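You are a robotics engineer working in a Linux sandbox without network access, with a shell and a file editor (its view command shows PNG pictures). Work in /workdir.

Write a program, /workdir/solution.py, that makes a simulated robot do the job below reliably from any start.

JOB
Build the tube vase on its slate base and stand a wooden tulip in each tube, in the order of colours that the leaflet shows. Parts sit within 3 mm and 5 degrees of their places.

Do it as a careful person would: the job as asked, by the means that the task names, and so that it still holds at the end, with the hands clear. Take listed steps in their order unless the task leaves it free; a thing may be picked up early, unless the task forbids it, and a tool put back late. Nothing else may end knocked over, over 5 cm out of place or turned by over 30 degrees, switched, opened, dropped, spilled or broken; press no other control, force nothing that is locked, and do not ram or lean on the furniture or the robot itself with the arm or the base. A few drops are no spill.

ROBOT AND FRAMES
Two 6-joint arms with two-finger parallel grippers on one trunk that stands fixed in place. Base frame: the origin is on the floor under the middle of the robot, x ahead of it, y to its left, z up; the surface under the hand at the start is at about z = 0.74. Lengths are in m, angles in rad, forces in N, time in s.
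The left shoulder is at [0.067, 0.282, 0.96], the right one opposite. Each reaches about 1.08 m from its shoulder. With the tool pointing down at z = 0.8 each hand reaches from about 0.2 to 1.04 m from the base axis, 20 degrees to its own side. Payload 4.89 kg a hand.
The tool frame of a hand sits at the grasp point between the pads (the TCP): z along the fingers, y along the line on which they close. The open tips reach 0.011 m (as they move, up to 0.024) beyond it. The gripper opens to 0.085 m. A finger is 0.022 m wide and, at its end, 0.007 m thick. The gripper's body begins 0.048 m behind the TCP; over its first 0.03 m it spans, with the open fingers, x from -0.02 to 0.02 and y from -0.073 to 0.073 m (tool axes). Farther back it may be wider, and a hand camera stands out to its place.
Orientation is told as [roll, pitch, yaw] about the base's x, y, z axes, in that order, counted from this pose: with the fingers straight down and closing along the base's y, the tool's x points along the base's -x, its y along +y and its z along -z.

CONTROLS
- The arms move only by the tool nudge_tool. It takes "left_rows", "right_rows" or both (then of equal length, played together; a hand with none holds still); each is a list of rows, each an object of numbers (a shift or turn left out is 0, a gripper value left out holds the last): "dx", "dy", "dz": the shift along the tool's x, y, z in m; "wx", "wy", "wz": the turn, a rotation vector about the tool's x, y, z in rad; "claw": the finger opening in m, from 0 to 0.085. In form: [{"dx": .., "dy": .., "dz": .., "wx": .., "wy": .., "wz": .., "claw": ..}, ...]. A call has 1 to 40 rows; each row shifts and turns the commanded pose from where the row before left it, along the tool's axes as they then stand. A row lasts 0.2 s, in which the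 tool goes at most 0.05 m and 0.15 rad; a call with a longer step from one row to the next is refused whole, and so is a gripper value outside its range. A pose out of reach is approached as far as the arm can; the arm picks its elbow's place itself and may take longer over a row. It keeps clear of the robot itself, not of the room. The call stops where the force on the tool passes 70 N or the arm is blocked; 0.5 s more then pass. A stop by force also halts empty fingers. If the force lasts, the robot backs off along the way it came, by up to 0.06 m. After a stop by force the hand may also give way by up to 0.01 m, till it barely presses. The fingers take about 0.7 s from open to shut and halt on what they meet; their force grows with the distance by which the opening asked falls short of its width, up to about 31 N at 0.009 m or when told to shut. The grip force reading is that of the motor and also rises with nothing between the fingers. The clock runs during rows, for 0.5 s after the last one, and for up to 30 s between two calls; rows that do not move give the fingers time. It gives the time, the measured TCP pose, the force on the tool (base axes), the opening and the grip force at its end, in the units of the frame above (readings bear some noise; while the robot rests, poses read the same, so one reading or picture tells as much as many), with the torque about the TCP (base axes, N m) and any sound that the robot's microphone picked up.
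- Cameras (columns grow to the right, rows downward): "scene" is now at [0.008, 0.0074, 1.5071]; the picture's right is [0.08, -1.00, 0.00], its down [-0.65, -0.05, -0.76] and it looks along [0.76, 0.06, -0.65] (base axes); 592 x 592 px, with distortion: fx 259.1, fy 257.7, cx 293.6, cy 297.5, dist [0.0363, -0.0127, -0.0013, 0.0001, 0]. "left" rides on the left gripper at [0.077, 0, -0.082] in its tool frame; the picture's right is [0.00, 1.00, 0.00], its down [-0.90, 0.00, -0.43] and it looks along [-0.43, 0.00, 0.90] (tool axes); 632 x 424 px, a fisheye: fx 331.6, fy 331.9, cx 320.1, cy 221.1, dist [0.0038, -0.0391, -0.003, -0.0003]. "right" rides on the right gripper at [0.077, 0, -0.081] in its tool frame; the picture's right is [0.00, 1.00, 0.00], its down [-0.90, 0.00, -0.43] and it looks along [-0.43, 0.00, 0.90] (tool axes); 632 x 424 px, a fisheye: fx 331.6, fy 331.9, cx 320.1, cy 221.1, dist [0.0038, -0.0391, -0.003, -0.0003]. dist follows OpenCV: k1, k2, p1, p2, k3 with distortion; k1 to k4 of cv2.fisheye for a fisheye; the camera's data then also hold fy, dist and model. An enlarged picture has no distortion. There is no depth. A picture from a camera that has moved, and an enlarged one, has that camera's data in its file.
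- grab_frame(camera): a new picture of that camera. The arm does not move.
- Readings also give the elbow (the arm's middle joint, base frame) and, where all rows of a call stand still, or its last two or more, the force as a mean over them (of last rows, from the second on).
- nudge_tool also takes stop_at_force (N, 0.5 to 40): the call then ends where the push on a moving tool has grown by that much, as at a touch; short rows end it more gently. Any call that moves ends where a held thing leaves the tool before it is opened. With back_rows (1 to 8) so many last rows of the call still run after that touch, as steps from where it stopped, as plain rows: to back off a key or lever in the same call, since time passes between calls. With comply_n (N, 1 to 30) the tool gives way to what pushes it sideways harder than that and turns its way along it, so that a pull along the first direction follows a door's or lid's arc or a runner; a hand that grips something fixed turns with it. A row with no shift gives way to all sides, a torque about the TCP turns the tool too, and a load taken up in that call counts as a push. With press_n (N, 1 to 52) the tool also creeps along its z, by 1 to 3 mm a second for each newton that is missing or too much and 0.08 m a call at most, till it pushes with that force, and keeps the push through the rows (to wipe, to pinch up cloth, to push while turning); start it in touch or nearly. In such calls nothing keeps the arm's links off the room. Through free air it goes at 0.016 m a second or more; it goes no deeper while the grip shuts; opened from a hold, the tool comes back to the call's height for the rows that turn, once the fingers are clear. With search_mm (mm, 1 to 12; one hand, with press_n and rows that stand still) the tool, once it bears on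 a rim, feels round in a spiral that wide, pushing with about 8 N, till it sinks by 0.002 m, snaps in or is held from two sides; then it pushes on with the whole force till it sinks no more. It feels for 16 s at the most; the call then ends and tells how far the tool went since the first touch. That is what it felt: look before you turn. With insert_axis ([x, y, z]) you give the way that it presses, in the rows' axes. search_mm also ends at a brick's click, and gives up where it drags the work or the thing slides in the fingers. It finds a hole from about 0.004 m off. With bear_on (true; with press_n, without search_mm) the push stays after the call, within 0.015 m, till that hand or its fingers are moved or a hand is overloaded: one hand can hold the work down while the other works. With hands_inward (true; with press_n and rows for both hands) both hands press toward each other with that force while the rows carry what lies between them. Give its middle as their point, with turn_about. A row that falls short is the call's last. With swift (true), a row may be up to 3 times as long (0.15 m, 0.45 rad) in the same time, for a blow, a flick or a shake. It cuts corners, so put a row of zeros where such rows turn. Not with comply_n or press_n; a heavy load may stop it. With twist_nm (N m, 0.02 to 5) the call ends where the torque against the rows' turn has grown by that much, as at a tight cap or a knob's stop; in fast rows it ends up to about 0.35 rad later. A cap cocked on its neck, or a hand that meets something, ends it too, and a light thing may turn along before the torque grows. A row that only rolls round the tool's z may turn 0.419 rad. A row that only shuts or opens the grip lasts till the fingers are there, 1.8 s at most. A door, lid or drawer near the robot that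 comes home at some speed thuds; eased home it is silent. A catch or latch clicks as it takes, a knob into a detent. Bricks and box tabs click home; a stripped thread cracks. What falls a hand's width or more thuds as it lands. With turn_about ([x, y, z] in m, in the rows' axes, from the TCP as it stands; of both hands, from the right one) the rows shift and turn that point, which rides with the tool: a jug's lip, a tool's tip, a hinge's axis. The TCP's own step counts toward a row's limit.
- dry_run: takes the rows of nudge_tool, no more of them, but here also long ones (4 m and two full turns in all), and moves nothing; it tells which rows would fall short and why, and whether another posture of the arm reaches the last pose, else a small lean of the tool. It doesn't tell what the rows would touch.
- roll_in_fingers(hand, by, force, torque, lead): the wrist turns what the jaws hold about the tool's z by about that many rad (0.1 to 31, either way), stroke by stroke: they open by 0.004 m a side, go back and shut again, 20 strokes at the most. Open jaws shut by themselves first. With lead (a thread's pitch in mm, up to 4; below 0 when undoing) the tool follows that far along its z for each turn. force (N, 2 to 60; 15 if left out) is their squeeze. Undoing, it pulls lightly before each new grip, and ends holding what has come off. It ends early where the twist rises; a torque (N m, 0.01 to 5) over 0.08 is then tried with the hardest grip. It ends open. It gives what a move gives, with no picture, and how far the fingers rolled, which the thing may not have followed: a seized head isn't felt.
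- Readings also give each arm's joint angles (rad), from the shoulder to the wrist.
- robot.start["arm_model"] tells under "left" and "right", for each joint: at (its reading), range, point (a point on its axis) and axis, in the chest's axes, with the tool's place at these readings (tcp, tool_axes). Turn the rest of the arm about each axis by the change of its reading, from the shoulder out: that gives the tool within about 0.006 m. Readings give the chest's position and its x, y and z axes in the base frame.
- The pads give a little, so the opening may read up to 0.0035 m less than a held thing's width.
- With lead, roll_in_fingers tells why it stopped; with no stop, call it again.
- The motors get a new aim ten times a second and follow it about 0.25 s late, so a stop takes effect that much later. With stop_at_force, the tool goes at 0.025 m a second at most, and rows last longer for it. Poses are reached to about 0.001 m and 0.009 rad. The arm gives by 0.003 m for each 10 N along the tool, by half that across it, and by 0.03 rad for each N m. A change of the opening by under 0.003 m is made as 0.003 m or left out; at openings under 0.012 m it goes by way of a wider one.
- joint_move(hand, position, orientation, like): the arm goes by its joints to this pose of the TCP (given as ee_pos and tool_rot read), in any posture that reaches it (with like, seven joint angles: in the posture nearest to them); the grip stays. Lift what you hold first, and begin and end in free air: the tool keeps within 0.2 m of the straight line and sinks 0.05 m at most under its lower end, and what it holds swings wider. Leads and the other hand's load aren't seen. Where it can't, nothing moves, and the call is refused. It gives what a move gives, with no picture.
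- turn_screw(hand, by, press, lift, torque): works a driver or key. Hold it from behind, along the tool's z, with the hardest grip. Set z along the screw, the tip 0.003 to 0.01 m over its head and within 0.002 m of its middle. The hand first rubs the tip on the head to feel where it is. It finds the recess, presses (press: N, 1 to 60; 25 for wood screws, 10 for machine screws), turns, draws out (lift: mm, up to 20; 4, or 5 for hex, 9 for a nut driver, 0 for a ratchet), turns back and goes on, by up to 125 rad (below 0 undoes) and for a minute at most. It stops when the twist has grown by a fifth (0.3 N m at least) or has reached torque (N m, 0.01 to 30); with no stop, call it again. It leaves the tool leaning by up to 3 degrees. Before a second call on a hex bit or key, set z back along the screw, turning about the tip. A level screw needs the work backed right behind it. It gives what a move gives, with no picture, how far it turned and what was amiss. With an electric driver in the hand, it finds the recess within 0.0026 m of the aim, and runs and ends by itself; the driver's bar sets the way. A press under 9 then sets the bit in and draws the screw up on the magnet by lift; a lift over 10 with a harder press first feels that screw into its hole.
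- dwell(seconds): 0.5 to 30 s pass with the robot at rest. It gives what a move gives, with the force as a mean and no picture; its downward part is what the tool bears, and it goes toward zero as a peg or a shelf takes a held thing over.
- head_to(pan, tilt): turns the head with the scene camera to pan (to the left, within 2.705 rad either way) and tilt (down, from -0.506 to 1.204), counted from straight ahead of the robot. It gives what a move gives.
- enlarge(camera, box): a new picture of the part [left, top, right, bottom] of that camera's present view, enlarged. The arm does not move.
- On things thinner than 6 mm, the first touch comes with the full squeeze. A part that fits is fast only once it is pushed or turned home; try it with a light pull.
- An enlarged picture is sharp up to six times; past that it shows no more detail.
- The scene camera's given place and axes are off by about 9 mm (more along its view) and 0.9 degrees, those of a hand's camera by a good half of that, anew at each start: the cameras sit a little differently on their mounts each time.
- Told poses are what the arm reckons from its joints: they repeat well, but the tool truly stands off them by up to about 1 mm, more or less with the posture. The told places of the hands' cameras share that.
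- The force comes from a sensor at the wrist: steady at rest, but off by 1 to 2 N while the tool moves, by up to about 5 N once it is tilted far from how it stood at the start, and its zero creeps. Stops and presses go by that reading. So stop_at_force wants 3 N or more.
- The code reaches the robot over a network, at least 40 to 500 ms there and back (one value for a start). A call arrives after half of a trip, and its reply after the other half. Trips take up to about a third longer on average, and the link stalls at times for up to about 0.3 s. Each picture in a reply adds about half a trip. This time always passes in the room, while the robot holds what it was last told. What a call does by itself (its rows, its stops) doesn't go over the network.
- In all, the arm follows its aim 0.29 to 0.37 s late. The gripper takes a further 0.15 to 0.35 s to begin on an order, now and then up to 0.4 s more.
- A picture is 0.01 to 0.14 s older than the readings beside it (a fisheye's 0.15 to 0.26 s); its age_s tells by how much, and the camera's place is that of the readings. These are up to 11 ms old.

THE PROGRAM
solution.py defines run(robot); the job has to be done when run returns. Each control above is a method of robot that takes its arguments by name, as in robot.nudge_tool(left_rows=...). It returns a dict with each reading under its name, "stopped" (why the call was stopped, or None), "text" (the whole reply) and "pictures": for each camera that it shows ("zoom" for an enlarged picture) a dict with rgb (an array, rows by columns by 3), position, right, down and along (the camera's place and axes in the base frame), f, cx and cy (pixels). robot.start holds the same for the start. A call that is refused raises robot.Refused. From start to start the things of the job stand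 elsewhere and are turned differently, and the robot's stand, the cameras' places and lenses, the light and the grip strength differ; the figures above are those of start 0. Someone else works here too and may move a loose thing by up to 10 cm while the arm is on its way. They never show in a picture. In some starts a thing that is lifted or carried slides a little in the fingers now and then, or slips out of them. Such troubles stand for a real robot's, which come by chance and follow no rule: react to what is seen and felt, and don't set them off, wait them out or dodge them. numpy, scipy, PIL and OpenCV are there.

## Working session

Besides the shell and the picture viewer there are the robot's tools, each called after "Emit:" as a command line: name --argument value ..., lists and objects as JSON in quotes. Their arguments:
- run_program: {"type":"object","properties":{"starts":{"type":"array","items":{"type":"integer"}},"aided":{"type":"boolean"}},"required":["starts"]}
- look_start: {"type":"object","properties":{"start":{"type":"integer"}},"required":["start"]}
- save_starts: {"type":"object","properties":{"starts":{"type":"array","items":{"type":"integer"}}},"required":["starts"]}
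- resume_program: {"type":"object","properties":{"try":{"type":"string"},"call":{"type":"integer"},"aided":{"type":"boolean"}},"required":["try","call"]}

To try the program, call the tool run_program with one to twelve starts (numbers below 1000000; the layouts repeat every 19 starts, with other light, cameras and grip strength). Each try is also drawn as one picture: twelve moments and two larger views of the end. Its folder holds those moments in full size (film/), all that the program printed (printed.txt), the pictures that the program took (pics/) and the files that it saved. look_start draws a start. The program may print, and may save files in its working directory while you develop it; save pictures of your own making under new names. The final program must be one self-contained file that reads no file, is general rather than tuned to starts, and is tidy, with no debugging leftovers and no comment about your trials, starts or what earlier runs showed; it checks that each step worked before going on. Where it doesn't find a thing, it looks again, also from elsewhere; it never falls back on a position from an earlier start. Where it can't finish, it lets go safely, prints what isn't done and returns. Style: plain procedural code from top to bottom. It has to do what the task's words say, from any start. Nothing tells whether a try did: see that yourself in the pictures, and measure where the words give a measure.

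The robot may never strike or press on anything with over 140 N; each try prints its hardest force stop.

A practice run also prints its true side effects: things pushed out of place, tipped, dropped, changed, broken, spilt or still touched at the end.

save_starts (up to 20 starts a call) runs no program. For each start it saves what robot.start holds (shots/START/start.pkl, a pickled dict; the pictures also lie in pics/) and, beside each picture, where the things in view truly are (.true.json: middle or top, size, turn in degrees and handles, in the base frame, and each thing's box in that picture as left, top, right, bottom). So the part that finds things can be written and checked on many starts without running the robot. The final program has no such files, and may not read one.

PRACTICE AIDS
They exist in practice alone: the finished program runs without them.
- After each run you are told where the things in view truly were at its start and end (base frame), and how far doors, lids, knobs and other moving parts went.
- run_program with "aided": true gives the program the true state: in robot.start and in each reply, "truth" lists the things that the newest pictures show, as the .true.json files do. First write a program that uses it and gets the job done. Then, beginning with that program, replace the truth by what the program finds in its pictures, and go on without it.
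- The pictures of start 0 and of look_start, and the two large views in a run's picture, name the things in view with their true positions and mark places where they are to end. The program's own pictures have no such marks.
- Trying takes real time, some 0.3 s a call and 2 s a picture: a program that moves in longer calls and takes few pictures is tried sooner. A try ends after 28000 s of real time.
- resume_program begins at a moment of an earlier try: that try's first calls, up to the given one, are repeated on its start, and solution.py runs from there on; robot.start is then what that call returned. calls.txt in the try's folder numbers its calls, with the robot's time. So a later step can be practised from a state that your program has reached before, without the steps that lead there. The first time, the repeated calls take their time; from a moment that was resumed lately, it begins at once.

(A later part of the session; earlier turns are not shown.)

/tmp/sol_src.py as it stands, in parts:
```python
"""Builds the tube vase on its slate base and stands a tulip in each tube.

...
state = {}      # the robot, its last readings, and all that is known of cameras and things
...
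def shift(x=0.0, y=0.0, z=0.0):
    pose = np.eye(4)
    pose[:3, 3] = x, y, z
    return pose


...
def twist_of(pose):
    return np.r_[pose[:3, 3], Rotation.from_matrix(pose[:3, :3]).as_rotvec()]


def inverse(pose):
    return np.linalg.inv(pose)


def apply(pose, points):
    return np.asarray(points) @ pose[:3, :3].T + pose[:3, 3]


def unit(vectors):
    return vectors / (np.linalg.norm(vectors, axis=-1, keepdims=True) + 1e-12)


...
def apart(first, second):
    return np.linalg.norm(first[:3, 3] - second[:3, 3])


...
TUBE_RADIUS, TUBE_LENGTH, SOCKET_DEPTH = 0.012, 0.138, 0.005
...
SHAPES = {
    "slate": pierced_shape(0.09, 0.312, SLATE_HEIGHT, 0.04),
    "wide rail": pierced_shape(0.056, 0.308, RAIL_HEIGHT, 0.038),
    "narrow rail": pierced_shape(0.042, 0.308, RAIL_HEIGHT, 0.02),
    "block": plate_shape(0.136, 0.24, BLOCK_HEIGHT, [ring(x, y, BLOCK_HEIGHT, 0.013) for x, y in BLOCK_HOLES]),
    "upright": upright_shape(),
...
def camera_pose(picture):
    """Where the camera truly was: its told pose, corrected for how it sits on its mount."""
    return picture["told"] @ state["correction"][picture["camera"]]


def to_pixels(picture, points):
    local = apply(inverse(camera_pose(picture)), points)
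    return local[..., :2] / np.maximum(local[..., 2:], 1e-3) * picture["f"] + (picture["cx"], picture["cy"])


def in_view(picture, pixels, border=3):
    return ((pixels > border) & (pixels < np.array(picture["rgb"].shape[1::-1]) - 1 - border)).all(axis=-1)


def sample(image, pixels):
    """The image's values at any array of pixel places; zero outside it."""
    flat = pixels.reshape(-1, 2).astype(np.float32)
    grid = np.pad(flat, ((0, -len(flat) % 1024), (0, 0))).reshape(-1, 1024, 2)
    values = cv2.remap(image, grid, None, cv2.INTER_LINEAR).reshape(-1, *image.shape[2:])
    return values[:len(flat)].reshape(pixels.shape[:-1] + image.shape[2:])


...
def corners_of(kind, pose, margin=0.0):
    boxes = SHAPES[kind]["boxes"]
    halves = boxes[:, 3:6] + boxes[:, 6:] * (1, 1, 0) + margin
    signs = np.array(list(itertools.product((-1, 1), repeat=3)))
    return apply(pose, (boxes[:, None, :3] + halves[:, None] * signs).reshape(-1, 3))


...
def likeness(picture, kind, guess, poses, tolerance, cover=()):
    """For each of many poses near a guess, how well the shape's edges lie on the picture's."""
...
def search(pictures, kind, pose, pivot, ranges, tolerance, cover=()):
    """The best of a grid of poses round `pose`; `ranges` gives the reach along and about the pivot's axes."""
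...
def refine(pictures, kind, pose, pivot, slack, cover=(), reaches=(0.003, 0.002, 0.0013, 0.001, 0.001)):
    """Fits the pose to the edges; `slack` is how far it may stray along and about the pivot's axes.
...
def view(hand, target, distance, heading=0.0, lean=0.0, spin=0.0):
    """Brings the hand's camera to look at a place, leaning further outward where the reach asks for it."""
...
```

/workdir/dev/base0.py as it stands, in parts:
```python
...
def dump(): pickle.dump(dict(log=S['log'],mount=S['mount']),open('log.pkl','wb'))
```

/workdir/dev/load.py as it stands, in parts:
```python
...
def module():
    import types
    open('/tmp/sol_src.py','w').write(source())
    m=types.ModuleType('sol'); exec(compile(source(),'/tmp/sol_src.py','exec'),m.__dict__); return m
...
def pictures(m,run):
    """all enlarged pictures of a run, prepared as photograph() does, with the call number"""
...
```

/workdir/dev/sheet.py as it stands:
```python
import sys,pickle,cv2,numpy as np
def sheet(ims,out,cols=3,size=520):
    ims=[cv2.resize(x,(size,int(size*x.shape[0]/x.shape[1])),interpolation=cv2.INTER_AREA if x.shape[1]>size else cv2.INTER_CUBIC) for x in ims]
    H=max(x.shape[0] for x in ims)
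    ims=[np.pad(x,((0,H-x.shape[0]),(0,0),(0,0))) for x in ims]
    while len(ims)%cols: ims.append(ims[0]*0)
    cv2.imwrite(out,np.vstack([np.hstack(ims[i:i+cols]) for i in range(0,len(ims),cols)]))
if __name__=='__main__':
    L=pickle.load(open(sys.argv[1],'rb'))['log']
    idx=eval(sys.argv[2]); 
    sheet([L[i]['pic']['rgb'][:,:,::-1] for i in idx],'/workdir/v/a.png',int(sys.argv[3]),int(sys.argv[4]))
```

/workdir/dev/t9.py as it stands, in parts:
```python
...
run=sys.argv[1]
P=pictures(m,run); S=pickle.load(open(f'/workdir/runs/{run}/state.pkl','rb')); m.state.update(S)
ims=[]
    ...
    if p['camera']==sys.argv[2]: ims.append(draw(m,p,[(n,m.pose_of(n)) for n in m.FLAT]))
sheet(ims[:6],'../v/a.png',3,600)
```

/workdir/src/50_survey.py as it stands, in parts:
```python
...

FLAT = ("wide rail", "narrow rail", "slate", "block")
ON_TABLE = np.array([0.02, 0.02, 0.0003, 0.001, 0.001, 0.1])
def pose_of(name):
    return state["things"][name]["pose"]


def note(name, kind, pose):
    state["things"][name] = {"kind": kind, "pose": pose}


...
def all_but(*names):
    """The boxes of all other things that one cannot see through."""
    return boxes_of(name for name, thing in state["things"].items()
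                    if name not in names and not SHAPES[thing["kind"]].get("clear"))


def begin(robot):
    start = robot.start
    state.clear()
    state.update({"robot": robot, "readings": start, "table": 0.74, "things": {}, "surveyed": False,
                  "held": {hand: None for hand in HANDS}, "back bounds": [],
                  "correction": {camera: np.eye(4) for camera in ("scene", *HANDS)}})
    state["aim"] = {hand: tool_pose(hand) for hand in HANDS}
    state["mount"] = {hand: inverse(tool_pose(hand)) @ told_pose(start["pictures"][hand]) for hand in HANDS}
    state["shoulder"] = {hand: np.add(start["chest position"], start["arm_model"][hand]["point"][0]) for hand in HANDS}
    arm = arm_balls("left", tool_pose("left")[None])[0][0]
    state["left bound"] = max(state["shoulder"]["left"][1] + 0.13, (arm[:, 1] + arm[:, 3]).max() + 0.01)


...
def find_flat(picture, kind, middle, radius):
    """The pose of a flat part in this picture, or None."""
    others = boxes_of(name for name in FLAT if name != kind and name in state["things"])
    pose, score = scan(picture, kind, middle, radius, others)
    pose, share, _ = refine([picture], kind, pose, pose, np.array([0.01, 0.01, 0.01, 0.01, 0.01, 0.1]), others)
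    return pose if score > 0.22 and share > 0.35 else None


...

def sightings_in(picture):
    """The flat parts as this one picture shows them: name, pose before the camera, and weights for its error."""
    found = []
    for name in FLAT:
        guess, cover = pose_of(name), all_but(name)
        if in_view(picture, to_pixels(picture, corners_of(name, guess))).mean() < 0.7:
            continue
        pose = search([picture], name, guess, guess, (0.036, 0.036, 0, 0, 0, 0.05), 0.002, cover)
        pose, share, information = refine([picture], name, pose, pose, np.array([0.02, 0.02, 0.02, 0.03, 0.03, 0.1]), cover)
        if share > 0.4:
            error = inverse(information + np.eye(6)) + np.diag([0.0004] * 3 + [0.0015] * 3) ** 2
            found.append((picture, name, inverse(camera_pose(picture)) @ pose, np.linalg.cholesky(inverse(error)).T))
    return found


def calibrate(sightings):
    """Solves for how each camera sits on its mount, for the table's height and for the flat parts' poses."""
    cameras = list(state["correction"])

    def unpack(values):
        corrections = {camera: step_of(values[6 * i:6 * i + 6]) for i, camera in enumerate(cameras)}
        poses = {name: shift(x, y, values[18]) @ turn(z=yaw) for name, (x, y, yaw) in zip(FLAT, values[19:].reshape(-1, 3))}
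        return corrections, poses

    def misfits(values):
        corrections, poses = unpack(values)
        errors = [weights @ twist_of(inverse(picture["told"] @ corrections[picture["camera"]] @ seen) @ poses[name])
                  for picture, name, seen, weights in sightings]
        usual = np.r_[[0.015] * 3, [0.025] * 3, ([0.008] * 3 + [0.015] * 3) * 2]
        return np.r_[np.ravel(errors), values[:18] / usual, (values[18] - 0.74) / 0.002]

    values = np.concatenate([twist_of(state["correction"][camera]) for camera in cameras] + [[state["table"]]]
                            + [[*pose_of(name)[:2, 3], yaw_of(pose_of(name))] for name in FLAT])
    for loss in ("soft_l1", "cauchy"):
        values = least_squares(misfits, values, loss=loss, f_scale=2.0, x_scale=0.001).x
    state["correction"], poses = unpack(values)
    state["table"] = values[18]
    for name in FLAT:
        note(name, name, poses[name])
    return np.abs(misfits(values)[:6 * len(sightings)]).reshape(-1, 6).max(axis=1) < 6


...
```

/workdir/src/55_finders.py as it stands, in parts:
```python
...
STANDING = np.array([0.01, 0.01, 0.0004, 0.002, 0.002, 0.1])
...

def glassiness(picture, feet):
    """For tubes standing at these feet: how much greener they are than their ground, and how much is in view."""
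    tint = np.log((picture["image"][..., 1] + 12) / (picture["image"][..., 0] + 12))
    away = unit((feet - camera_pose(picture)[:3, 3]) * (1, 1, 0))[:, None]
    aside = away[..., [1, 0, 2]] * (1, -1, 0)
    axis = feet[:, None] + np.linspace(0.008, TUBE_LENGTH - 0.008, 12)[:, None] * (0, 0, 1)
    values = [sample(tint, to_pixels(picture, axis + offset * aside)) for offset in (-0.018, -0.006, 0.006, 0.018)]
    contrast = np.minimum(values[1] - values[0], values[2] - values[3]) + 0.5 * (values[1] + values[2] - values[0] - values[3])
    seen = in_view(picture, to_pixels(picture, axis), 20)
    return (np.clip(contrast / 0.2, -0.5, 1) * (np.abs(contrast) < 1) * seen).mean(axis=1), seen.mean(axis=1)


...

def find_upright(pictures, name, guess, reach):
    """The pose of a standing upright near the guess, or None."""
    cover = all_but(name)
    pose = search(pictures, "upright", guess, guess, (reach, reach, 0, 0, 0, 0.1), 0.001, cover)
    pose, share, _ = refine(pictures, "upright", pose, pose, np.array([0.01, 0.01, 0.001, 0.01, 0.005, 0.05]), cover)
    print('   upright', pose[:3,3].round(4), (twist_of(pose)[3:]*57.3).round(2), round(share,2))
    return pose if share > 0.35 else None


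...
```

View /workdir/v/a.png

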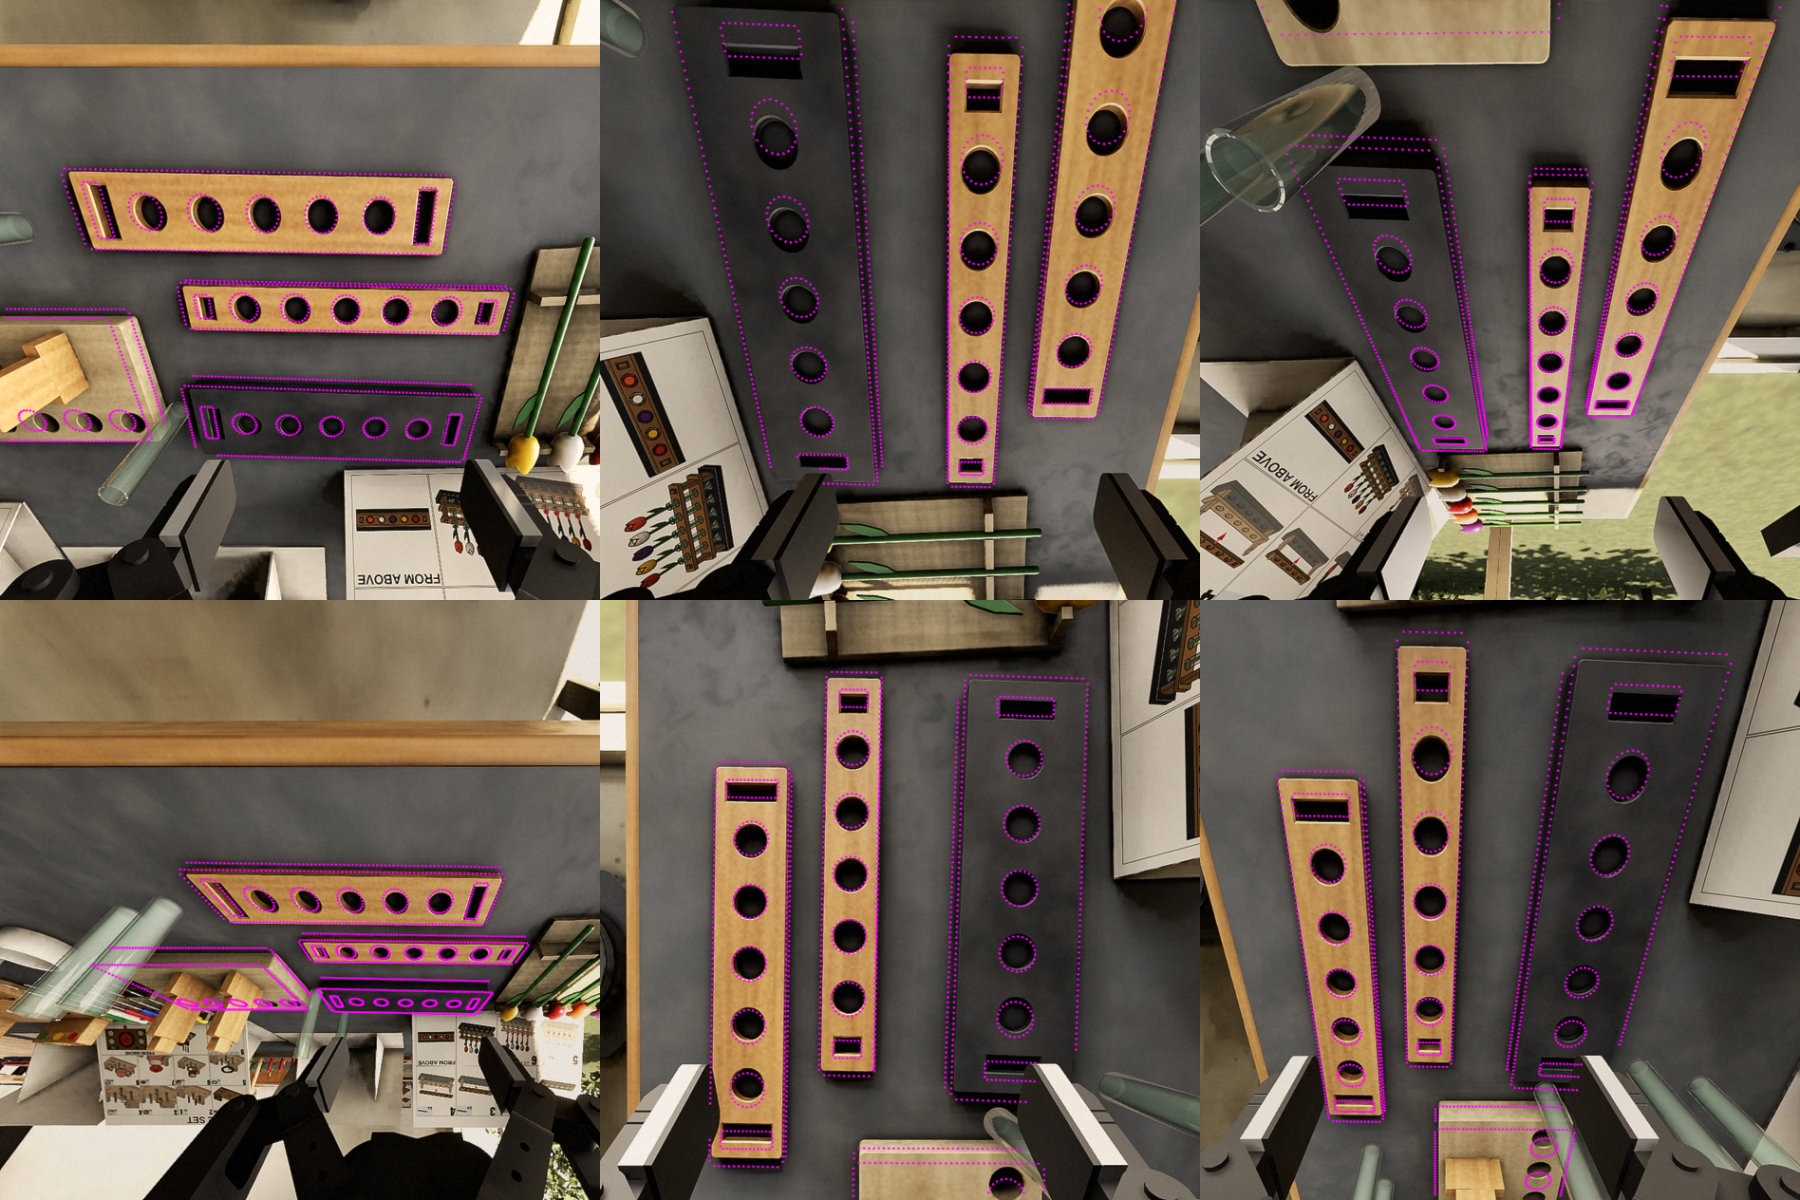

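```bash
cd /workdir; python - <<'EOF'
import re
s=open('src/50_survey.py').read()
a=s.index('def sightings_in'); b=s.index('def calibrate')
s=s[:a]+'''def sightings_in(picture, rough):
    """The flat parts as this one picture shows them: name, pose before the camera, and weights for its error."""
    found = []
    for name in FLAT:
        pose, cover = pose_of(name), all_but(name)
        if in_view(picture, to_pixels(picture, corners_of(name, pose))).mean() < 0.7:
            continue
        if rough:
            toward = unit(camera_pose(picture)[:3, 3] - pose[:3, 3])
            trials = [shift(*step * toward) @ pose for step in np.arange(-0.018, 0.02, 0.006)]
            trials = [search([picture], name, trial, trial, (0.027, 0.027, 0, 0, 0, 0.05), 0.002, cover) for trial in trials]
            pose = trials[np.argmax(likeness(picture, name, pose, np.array(trials), 0.002, cover))]
        slack = np.array([0.02, 0.02, 0.02, 0.01, 0.02, 0.1] if rough else [0.003, 0.003, 0.003, 0.002, 0.004, 0.01])
        pose, share, information = refine([picture], name, pose, pose, slack, cover)
        if share > 0.4:
            error = inverse(information + np.eye(6)) + np.diag([0.0004] * 3 + [0.0015] * 3) ** 2
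            found.append((picture, name, inverse(camera_pose(picture)) @ pose, np.linalg.cholesky(inverse(error)).T))
    return found


'''+s[b:]
s=s.replace('''    pose, share, _ = refine([picture], kind, pose, pose, np.array([0.01, 0.01, 0.01, 0.01, 0.01, 0.1]), others)
    return pose if score > 0.22 and share > 0.35 else None''','''    share = refine([picture], kind, pose, pose, np.array([0.01, 0.01, 0.02, 0.01, 0.01, 0.1]), others)[1]
    return pose if score > 0.22 and share > 0.35 else None''')
open('src/50_survey.py','w').write(s)
EOF
cd dev; cat > t8.py <<'EOF'
from load import *
import time
m=module()
np.set_printoptions(suppress=True,linewidth=200)
for run in sys.argv[1:]:
    P=pictures(m,run)
    allt={t['name']:t for p in P for t in (p['truth'] or [])}
    def report(tag,ok):
        out=[]
        for n,tn in (('slate','slate base'),('wide rail',)*2,('narrow rail',)*2,('block','tube block')):
            if tn in allt: out.append(((m.pose_of(n)[:2,3]-allt[tn]['centre'][:2])*1e3).round(1).tolist())
        print(' ',tag,'%d/%d'%(ok.sum(),len(ok)),round(m.state['table']*1e3,1),out,*[(m.twist_of(m.state['correction'][c])*1e3).round(1) for c in m.HANDS],round(time.time()-t0))
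    print(run); t0=time.time()
    for k in m.FLAT: m.note(k,k,m.find_flat(P[0],k,np.array([0.75,-0.05,0.74]),0.42))
    for i,rough in enumerate((True,False,False)):
        sight=[s for p in P[1:] if 250<p['f']<1300 for s in m.sightings_in(p,rough)]
        ok=m.calibrate(sight); report(i,ok)
    pickle.dump({k:m.state[k] for k in('correction','things','table','mount')},open(f'/workdir/runs/{run}/state.pkl','wb'))
EOF
(python t8.py 006_start21 006_start24 006_start28 > /tmp/a.txt &  python t8.py 006_start30 006_start32 006_start36 > /tmp/b.txt; wait); cat /tmp/a.txt /tmp/b.txt
```

```text
006_start21
  0 22/38 739.3 [[0.5, 0.6], [0.6, 0.1], [0.6, -0.4], [-0.9, -0.3]] [ 3.1 -1.   0.2 -1.3  1.5 -0.9] [-0.6  3.8 -7.6 -4.   3.  -4.1] 14
  1 36/36 739.1 [[1.1, 0.6], [0.5, 0.7], [0.8, -0.3], [1.2, -0.3]] [ 3.2 -1.2  0.2 -1.5  0.3  3.4] [-0.   3.7 -7.5 -4.3  0.7 -0.2] 15
  2 36/36 739.1 [[1.1, 0.5], [0.4, 0.7], [0.8, -0.3], [1.1, -0.4]] [ 3.2 -1.2  0.1 -1.5  0.3  4.2] [-0.   3.7 -7.6 -4.2  0.5  0.5] 16
006_start24
  0 26/26 740.0 [[1.0, 0.1], [0.9, -0.3], [0.8, -0.6], [0.5, -0.5]] [-2.  -5.7  4.4 -5.5 -2.4  0. ] [-0.6  6.5  3.7  1.   6.2 -4.7] 9
  1 24/24 739.7 [[0.9, 0.1], [0.9, -0.3], [0.8, -0.6], [0.6, -0.8]] [-2.1 -5.8  4.6 -5.6 -2.1 -0.3] [-0.8  6.4  4.   0.8  6.8 -5. ] 10
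  2 24/24 739.7 [[0.9, 0.1], [0.9, -0.3], [0.8, -0.6], [0.6, -0.8]] [-2.1 -5.8  4.6 -5.7 -2.1 -0.4] [-0.8  6.3  4.   0.7  6.8 -5.1] 11
006_start28
  0 40/40 739.9 [[-0.4, -0.5], [-0.1, 0.0], [0.0, 0.4], [-1.5, -0.7]] [ 4.4 -2.8  5.9 -1.3 11.1  1.3] [-2.9  0.2 -4.2 -2.3  2.5 -7.2] 13
  1 40/40 739.9 [[-0.3, -0.5], [0.0, 0.1], [0.2, 0.5], [-1.6, -0.7]] [ 4.2 -2.9  6.  -1.6 11.4  1.9] [-2.7  0.2 -4.2 -2.3  1.9 -6.9] 14
  2 40/40 739.9 [[-0.2, -0.5], [0.0, 0.1], [0.2, 0.5], [-1.6, -0.7]] [ 4.1 -2.9  6.  -1.7 11.6  2.1] [-2.6  0.2 -4.2 -2.3  1.8 -6.8] 16
006_start30
  0 33/35 740.0 [[-1.2, -0.3], [-1.8, 1.8], [-0.8, 0.9], [-2.7, -0.6]] [  1.4   0.5 -13.4   3.1  -1.4  10. ] [ -1.4   3.3  -6.5 -14.7  -7.3   8.7] 13
  1 35/35 740.2 [[-0.9, 0.5], [-1.3, 1.2], [-0.8, 0.8], [-2.5, 0.4]] [  0.6   0.7 -13.4   3.5   2.3   4.2] [ -2.2   3.1  -6.7 -15.3  -3.1   3. ] 15
  2 35/35 740.2 [[-1.0, 0.6], [-1.3, 1.1], [-0.8, 0.8], [-2.2, 0.5]] [  0.6   0.7 -13.4   3.6   2.5   3.2] [ -2.3   3.   -6.7 -15.8  -2.6   1.9] 16
006_start32
  0 36/38 739.5 [[-1.2, -0.2], [-0.4, 0.5], [-0.7, 0.4], [-1.5, 0.4]] [-1.5 -3.4  3.  -2.7 -2.2  2.5] [ -5.3  -1.3 -11.1   0.8   3.5   1. ] 12
  1 38/39 739.7 [[-1.3, -0.3], [-0.4, 0.5], [-0.7, 0.3], [-2.1, 0.8]] [-1.4 -3.3  2.8 -2.2 -2.6  3.4] [ -5.3  -1.4 -11.3   0.    3.4   1.8] 14
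  2 38/39 739.7 [[-1.3, -0.3], [-0.3, 0.5], [-0.7, 0.3], [-2.1, 0.9]] [-1.4 -3.2  2.8 -2.  -2.6  3.5] [ -5.4  -1.5 -11.4  -0.2   3.5   2. ] 15
006_start36
  0 42/46 740.2 [[1.1, 1.1], [1.5, 0.1], [1.3, 0.2], [1.4, 0.2]] [-6.3 -1.4 -0.7 -8.3 -0.4 -3.9] [-1.3  1.2  1.6 -4.2  8.6  7.8] 13
  1 45/45 740.1 [[0.6, 1.1], [1.5, 0.1], [1.3, 0.2], [1.3, 0.3]] [-6.5 -1.8 -0.6 -9.1 -0.1 -3.2] [-1.7  0.9  1.8 -5.   9.5  8.6] 15
  2 45/45 740.1 [[0.5, 1.1], [1.5, 0.1], [1.3, 0.3], [1.2, 0.3]] [-6.5 -1.9 -0.6 -9.4 -0.1 -2.9] [-1.8  0.8  1.8 -5.2  9.7  8.9] 16
```

```bash
cd /workdir; python - <<'EOF'
s=open('src/55_finders.py').read()
a=s.index('def glassiness'); b=s.index('def find_upright')
s=s[:a]+'''def glassiness(picture, feet, known):
    """For tubes standing at these feet: how much greener they are than their ground, and how much is in view."""
    tint = np.log((picture["image"][..., 1] + 12) / (picture["image"][..., 0] + 12))
    free = np.ones_like(tint)
    for pose in known:
        outline = to_pixels(picture, apply(pose, SHAPES["tube"]["edges"][:, :3] * (1.15, 1.15, 1)))
        cv2.fillConvexPoly(free, cv2.convexHull(np.clip(outline, -9999, 9999).astype(np.int32)), 0)
    away = unit((feet - camera_pose(picture)[:3, 3]) * (1, 1, 0))[:, None]
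    aside = away[..., [1, 0, 2]] * (1, -1, 0)
    axis = feet[:, None] + np.linspace(0.008, TUBE_LENGTH - 0.008, 10)[:, None] * (0, 0, 1)
    values = [sample(tint, to_pixels(picture, axis + offset * aside)) for offset in (-0.018, -0.006, 0.006, 0.018)]
    contrast = np.minimum(values[1] - values[0], values[2] - values[3]) + 0.5 * (values[1] + values[2] - values[0] - values[3])
    pixels = to_pixels(picture, axis)
    seen = in_view(picture, pixels, 20) * sample(free, pixels)
    return (np.clip(contrast / 0.2, -0.5, 1) * (np.abs(contrast) < 1) * seen).mean(axis=1), seen.mean(axis=1)


def find_tubes(pictures, middle, radius, count, known=()):
    """Up to `count` poses of tubes that stand on the table round a place, other than the known ones."""
    offsets = np.arange(-radius, radius, 0.004)
    feet = np.array([(middle[0] + x, middle[1] + y, state["table"]) for x in offsets for y in offsets])
    found, cover = [], all_but()
    while len(found) < count and len(feet):
        scores, shares = np.sum([glassiness(picture, feet, [*known, *found]) for picture in pictures], axis=0)
        scores /= shares + 0.3
        guess, score = shift(*feet[scores.argmax()]), scores.max()
        pose = search(pictures, "tube", guess, guess, (0.016, 0.016, 0, 0, 0, 0), 0.001, cover)
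        pose, share, _ = refine(pictures, "tube", pose, pose, STANDING * (1, 1, 1, 1, 1, 0), cover)
        print('   tube', pose[:2,3].round(4), round(score,2), round(share,2))
        if score < 0.3:
            break
        if share > 0.3 and score + share > 0.85 and all(apart(pose, other) > 0.024 for other in [*known, *found]):
            found.append(shift(*pose[:2, 3], state["table"]))
        feet = feet[(scores > 0.1) & (np.linalg.norm(feet - guess[:3, 3], axis=1) > 0.02)]
    return found


'''+s[b:]
open('src/55_finders.py','w').write(s)
EOF
cd dev; sed -i 's/0.36,5)/0.36,6)/' t7.py; (python t7.py t 006_start21 006_start24 006_start28 > /tmp/a.txt &  python t7.py t 006_start30 006_start32 006_start36 > /tmp/b.txt; wait); cat /tmp/a.txt /tmp/b.txt | tr '\n' ' ' | sed 's/==/\n==/g; s/   tube//g'; echo; python t7.py fl 006_start21 006_start30
```

```text
== 006_start21  [ 0.881  -0.2471] 0.89 0.47  [ 0.6539 -0.3087] 0.83 0.7  [ 0.9262 -0.0496] 0.81 0.48  [ 0.8366 -0.1937] 0.7 0.59  [ 0.8096 -0.5395] 0.44 0.31  [ 0.5833 -0.2775] 0.41 0.62  [ 0.8568 -0.5718] 0.4 0.28  [ 0.8566 -0.5719] 0.39 0.28  [0.4914 0.0887] 0.35 0.32  [0.5961 0.1506] 0.35 0.31  [0.492  0.0889] 0.33 0.35  [ 0.545  -0.2581] 0.33 0.34  [0.5859 0.1482] 0.32 0.29  [0.6311 0.1581] 0.3 0.31 [[2.0, -0.1], [0.9, 0.3], [1.2, 0.4], [1.6, 0.3], [1.3, 0.5]] 2.5 
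== 006_start24  [ 0.9396 -0.3543] 0.94 0.49  [ 0.9658 -0.2944] 0.94 0.44  [ 0.6785 -0.304 ] 0.87 0.67  [ 0.7887 -0.4568] 0.75 0.69  [ 0.6648 -0.4071] 0.73 0.84  [ 0.85   -0.5468] 0.44 0.33  [ 0.8084 -0.5324] 0.44 0.32  [ 0.8503 -0.5463] 0.37 0.33  [ 0.6074 -0.1479] 0.36 0.33  [0.6008 0.1562] 0.35 0.36  [ 0.7107 -0.2495] 0.35 0.42  [ 0.527  -0.0729] 0.32 0.2  [ 0.5271 -0.366 ] 0.31 0.23  [0.5963 0.1552] 0.3 0.36 [[2.6, -0.3], [1.8, -0.4], [1.5, -1.0], [0.7, -0.8], [0.8, -0.1]] 2.5 
== 006_start28  [ 1.0127 -0.1071] 0.84 0.51  [ 0.9518 -0.0982] 0.83 0.46  [0.9213 0.0307] 0.83 0.53  [0.5873 0.0549] 0.74 0.66  [ 0.6308 -0.2117] 0.62 0.64  [ 0.8961 -0.4653] 0.5 0.34  [ 0.8582 -0.4439] 0.47 0.33  [ 0.8961 -0.4656] 0.41 0.33  [ 0.7307 -0.1793] 0.37 0.41  [ 0.7151 -0.0952] 0.35 0.25  [ 0.9294 -0.4971] 0.3 0.26 [[0.7, -0.1], [-0.2, -0.2], [0.3, -0.3], [0.3, -0.1], [-1.2, 0.3]] 2.3 
== 006_start30  [ 0.9694 -0.1715] 0.83 0.61  [ 0.6285 -0.3289] 0.81 0.82  [ 0.9008 -0.1506] 0.79 0.48  [ 0.6182 -0.2701] 0.7 0.74  [ 0.8084 -0.1798] 0.63 0.65  [ 0.8469 -0.5436] 0.35 0.37  [ 0.8522 -0.5465] 0.35 0.31  [ 1.101  -0.3379] 0.33 0.3  [ 0.7161 -0.2489] 0.33 0.44  [ 1.0929 -0.3417] 0.31 0.25  [ 0.8055 -0.5299] 0.31 0.33  [ 0.8765 -0.5586] 0.3 0.3 [[0.4, 1.5], [-1.5, 1.1], [-0.2, 1.4], [-0.8, 0.9], [-0.6, 1.2]] 2.2 
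== 006_start32  [ 0.9857 -0.0269] 0.93 0.52  [ 0.7009 -0.2854] 0.85 0.58  [ 0.6917 -0.1702] 0.82 0.64  [ 0.9146 -0.2316] 0.66 0.51  [ 0.8748 -0.4312] 0.52 0.25  [ 0.6126 -0.1746] 0.44 0.4  [ 0.8976 -0.457 ] 0.43 0.27  [ 0.8507 -0.4433] 0.41 0.3  [ 0.8978 -0.4805] 0.38 0.24  [ 0.6593 -0.0543] 0.38 0.3  [ 0.6177 -0.1743] 0.37 0.43  [ 0.7526 -0.1447] 0.36 0.36  [0.6451 0.2334] 0.34 0.45  [0.6213 0.2245] 0.34 0.42  [ 0.9269 -0.4926] 0.34 0.24  [ 0.7586 -0.0777] 0.31 0.28  [ 0.5756 -0.1605] 0.3 0.29 [[-0.3, 1.1], [-2.1, 0.6], [-1.3, -0.2], [-1.4, 0.4]] 2.6 
== 006_start36  [ 1.0069 -0.0781] 0.93 0.52  [ 0.9209 -0.271 ] 0.9 0.47  [ 0.6466 -0.1623] 0.84 0.69  [ 0.6564 -0.1131] 0.81 0.72  [ 0.6278 -0.2252] 0.79 0.79  [ 0.8193 -0.4428] 0.44 0.3  [ 0.8494 -0.4655] 0.39 0.31  [0.5578 0.2313] 0.38 0.24  [0.5583 0.2313] 0.38 0.24  [ 0.6611 -0.0896] 0.37 0.42  [ 0.8639 -0.4833] 0.36 0.31  [ 0.8039 -0.4302] 0.35 0.31  [0.5243 0.2311] 0.33 0.28  [ 0.6514 -0.0908] 0.32 0.42  [0.5782 0.2396] 0.31 0.25  [ 0.7114 -0.1371] 0.3 0.39  [ 0.5854 -0.0956] 0.28 0.28 [[1.9, 1.9], [2.9, 1.0], [1.6, 0.7], [0.4, -0.1], [0.8, 0.8]] 2.6 
== 006_start21
   tulip [0.727  0.2177 0.7681] 0.86 0.95 [196. 150.  21.] [53. 57. 62.]
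   tulip [0.7258 0.2678 0.7681] 0.86 0.9 [192. 188. 184.] [45. 47. 52.]
   tulip [0.7228 0.3679 0.7681] 0.84 0.89 [145.  43.   7.] [36. 39. 42.]
   tulip [0.7248 0.3178 0.7681] 0.84 0.92 [117.   9.   9.] [32. 35. 38.]
   tulip [0.678  0.4169 0.7681] -179.18 0.92 [201.  90. 215.] [219. 213. 199.]
[[2.0, 1.7], [1.8, 1.8], [-0.2, 1.9], [1.8, 1.8], [-44.0, 0.9]] 0.2
   leaflet [0.8902 0.2166 0.7457] [ 0.24  1.46 -1.73] 0.49
   strip 0.99 [[120.0, 19.0, 21.0], [178.0, 128.0, 32.0], [49.0, 22.0, 64.0], [194.0, 185.0, 166.0], [167.0, 55.0, 24.0]] [200. 197. 189.]
0.7
[2 4 3 0 1]
[[0.41999998688697815, 0.12999999523162842, 0.10999999940395355, 0.4300000071525574, 0.3199999928474426], [0.25999999046325684, 0.23999999463558197, 0.38999998569488525, 0.27000001072883606, 0.05000000074505806], [0.20999999344348907, 0.5299999713897705, 0.5699999928474426, 0.20000000298023224, 0.47999998927116394], [0.0, 0.4399999976158142, 0.5400000214576721, 0.009999999776482582, 0.3100000023841858], [0.3700000047683716, 0.07999999821186066, 0.1899999976158142, 0.3799999952316284, 0.2199999988079071]]
== 006_start30
   tulip [0.7489 0.2219 0.7692] 2.49 0.89 [153. 111.  10.] [57. 59. 57.]
   tulip [0.7469 0.2719 0.7692] 2.49 0.91 [157. 152. 138.] [44. 46. 44.]
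   tulip [0.7444 0.4217 0.7692] 2.49 0.9 [176.  75. 174.] [170. 164. 142.]
   tulip [0.7414 0.3715 0.7692] 2.49 0.9 [229. 182.  98.] [173. 166. 143.]
   tulip [0.7448 0.3215 0.7692] 2.33 0.84 [208.  30.  25.] [35. 35. 34.]
[[-0.1, 1.9], [-0.1, 1.9], [4.4, 1.7], [-0.6, 1.5], [-0.2, 1.5]] 0.2
   leaflet [0.8932 0.2259 0.7482] [-0.39 -0.    0.31] 0.59
   strip 0.98 [[120.0, 19.0, 18.0], [169.0, 123.0, 29.0], [51.0, 22.0, 59.0], [187.0, 180.0, 158.0], [171.0, 59.0, 25.0]] [192. 189. 175.]
0.7
[2 1 0 3 4]
[[0.38999998569488525, 0.3400000035762787, 0.05999999865889549, 0.4300000071525574, 0.3100000023841858], [0.3700000047683716, 0.10999999940395355, 0.3499999940395355, 0.25, 0.05999999865889549], [0.05999999865889549, 0.3100000023841858, 0.5199999809265137, 0.20999999344348907, 0.47999998927116394], [0.1899999976158142, 0.1599999964237213, 0.5, 0.009999999776482582, 0.33000001311302185], [0.36000001430511475, 0.23000000417232513, 0.1599999964237213, 0.3499999940395355, 0.1899999976158142]]
```

```bash
cd /workdir/dev; cat > show2.py <<'EOF'
from load import *
from sheet import sheet
m=module(); ims=[]
for run,calls in eval(sys.argv[1]):
    for p in pictures(m,run):
        if p['call'] in calls:
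            im=p['rgb'][:,:,::-1].copy(); cv2.putText(im,run[-2:]+':'+str(p['call']),(5,25),0,0.8,(0,255,255),2); ims.append(im)
sheet(ims,'../v/a.png',int(sys.argv[2]),int(sys.argv[3]))
EOF
python show2.py "[('006_start21',[7,10]),('006_start30',[10]),('006_start32',[7,10,41])]" 3 520
```

```text
(no output)
```

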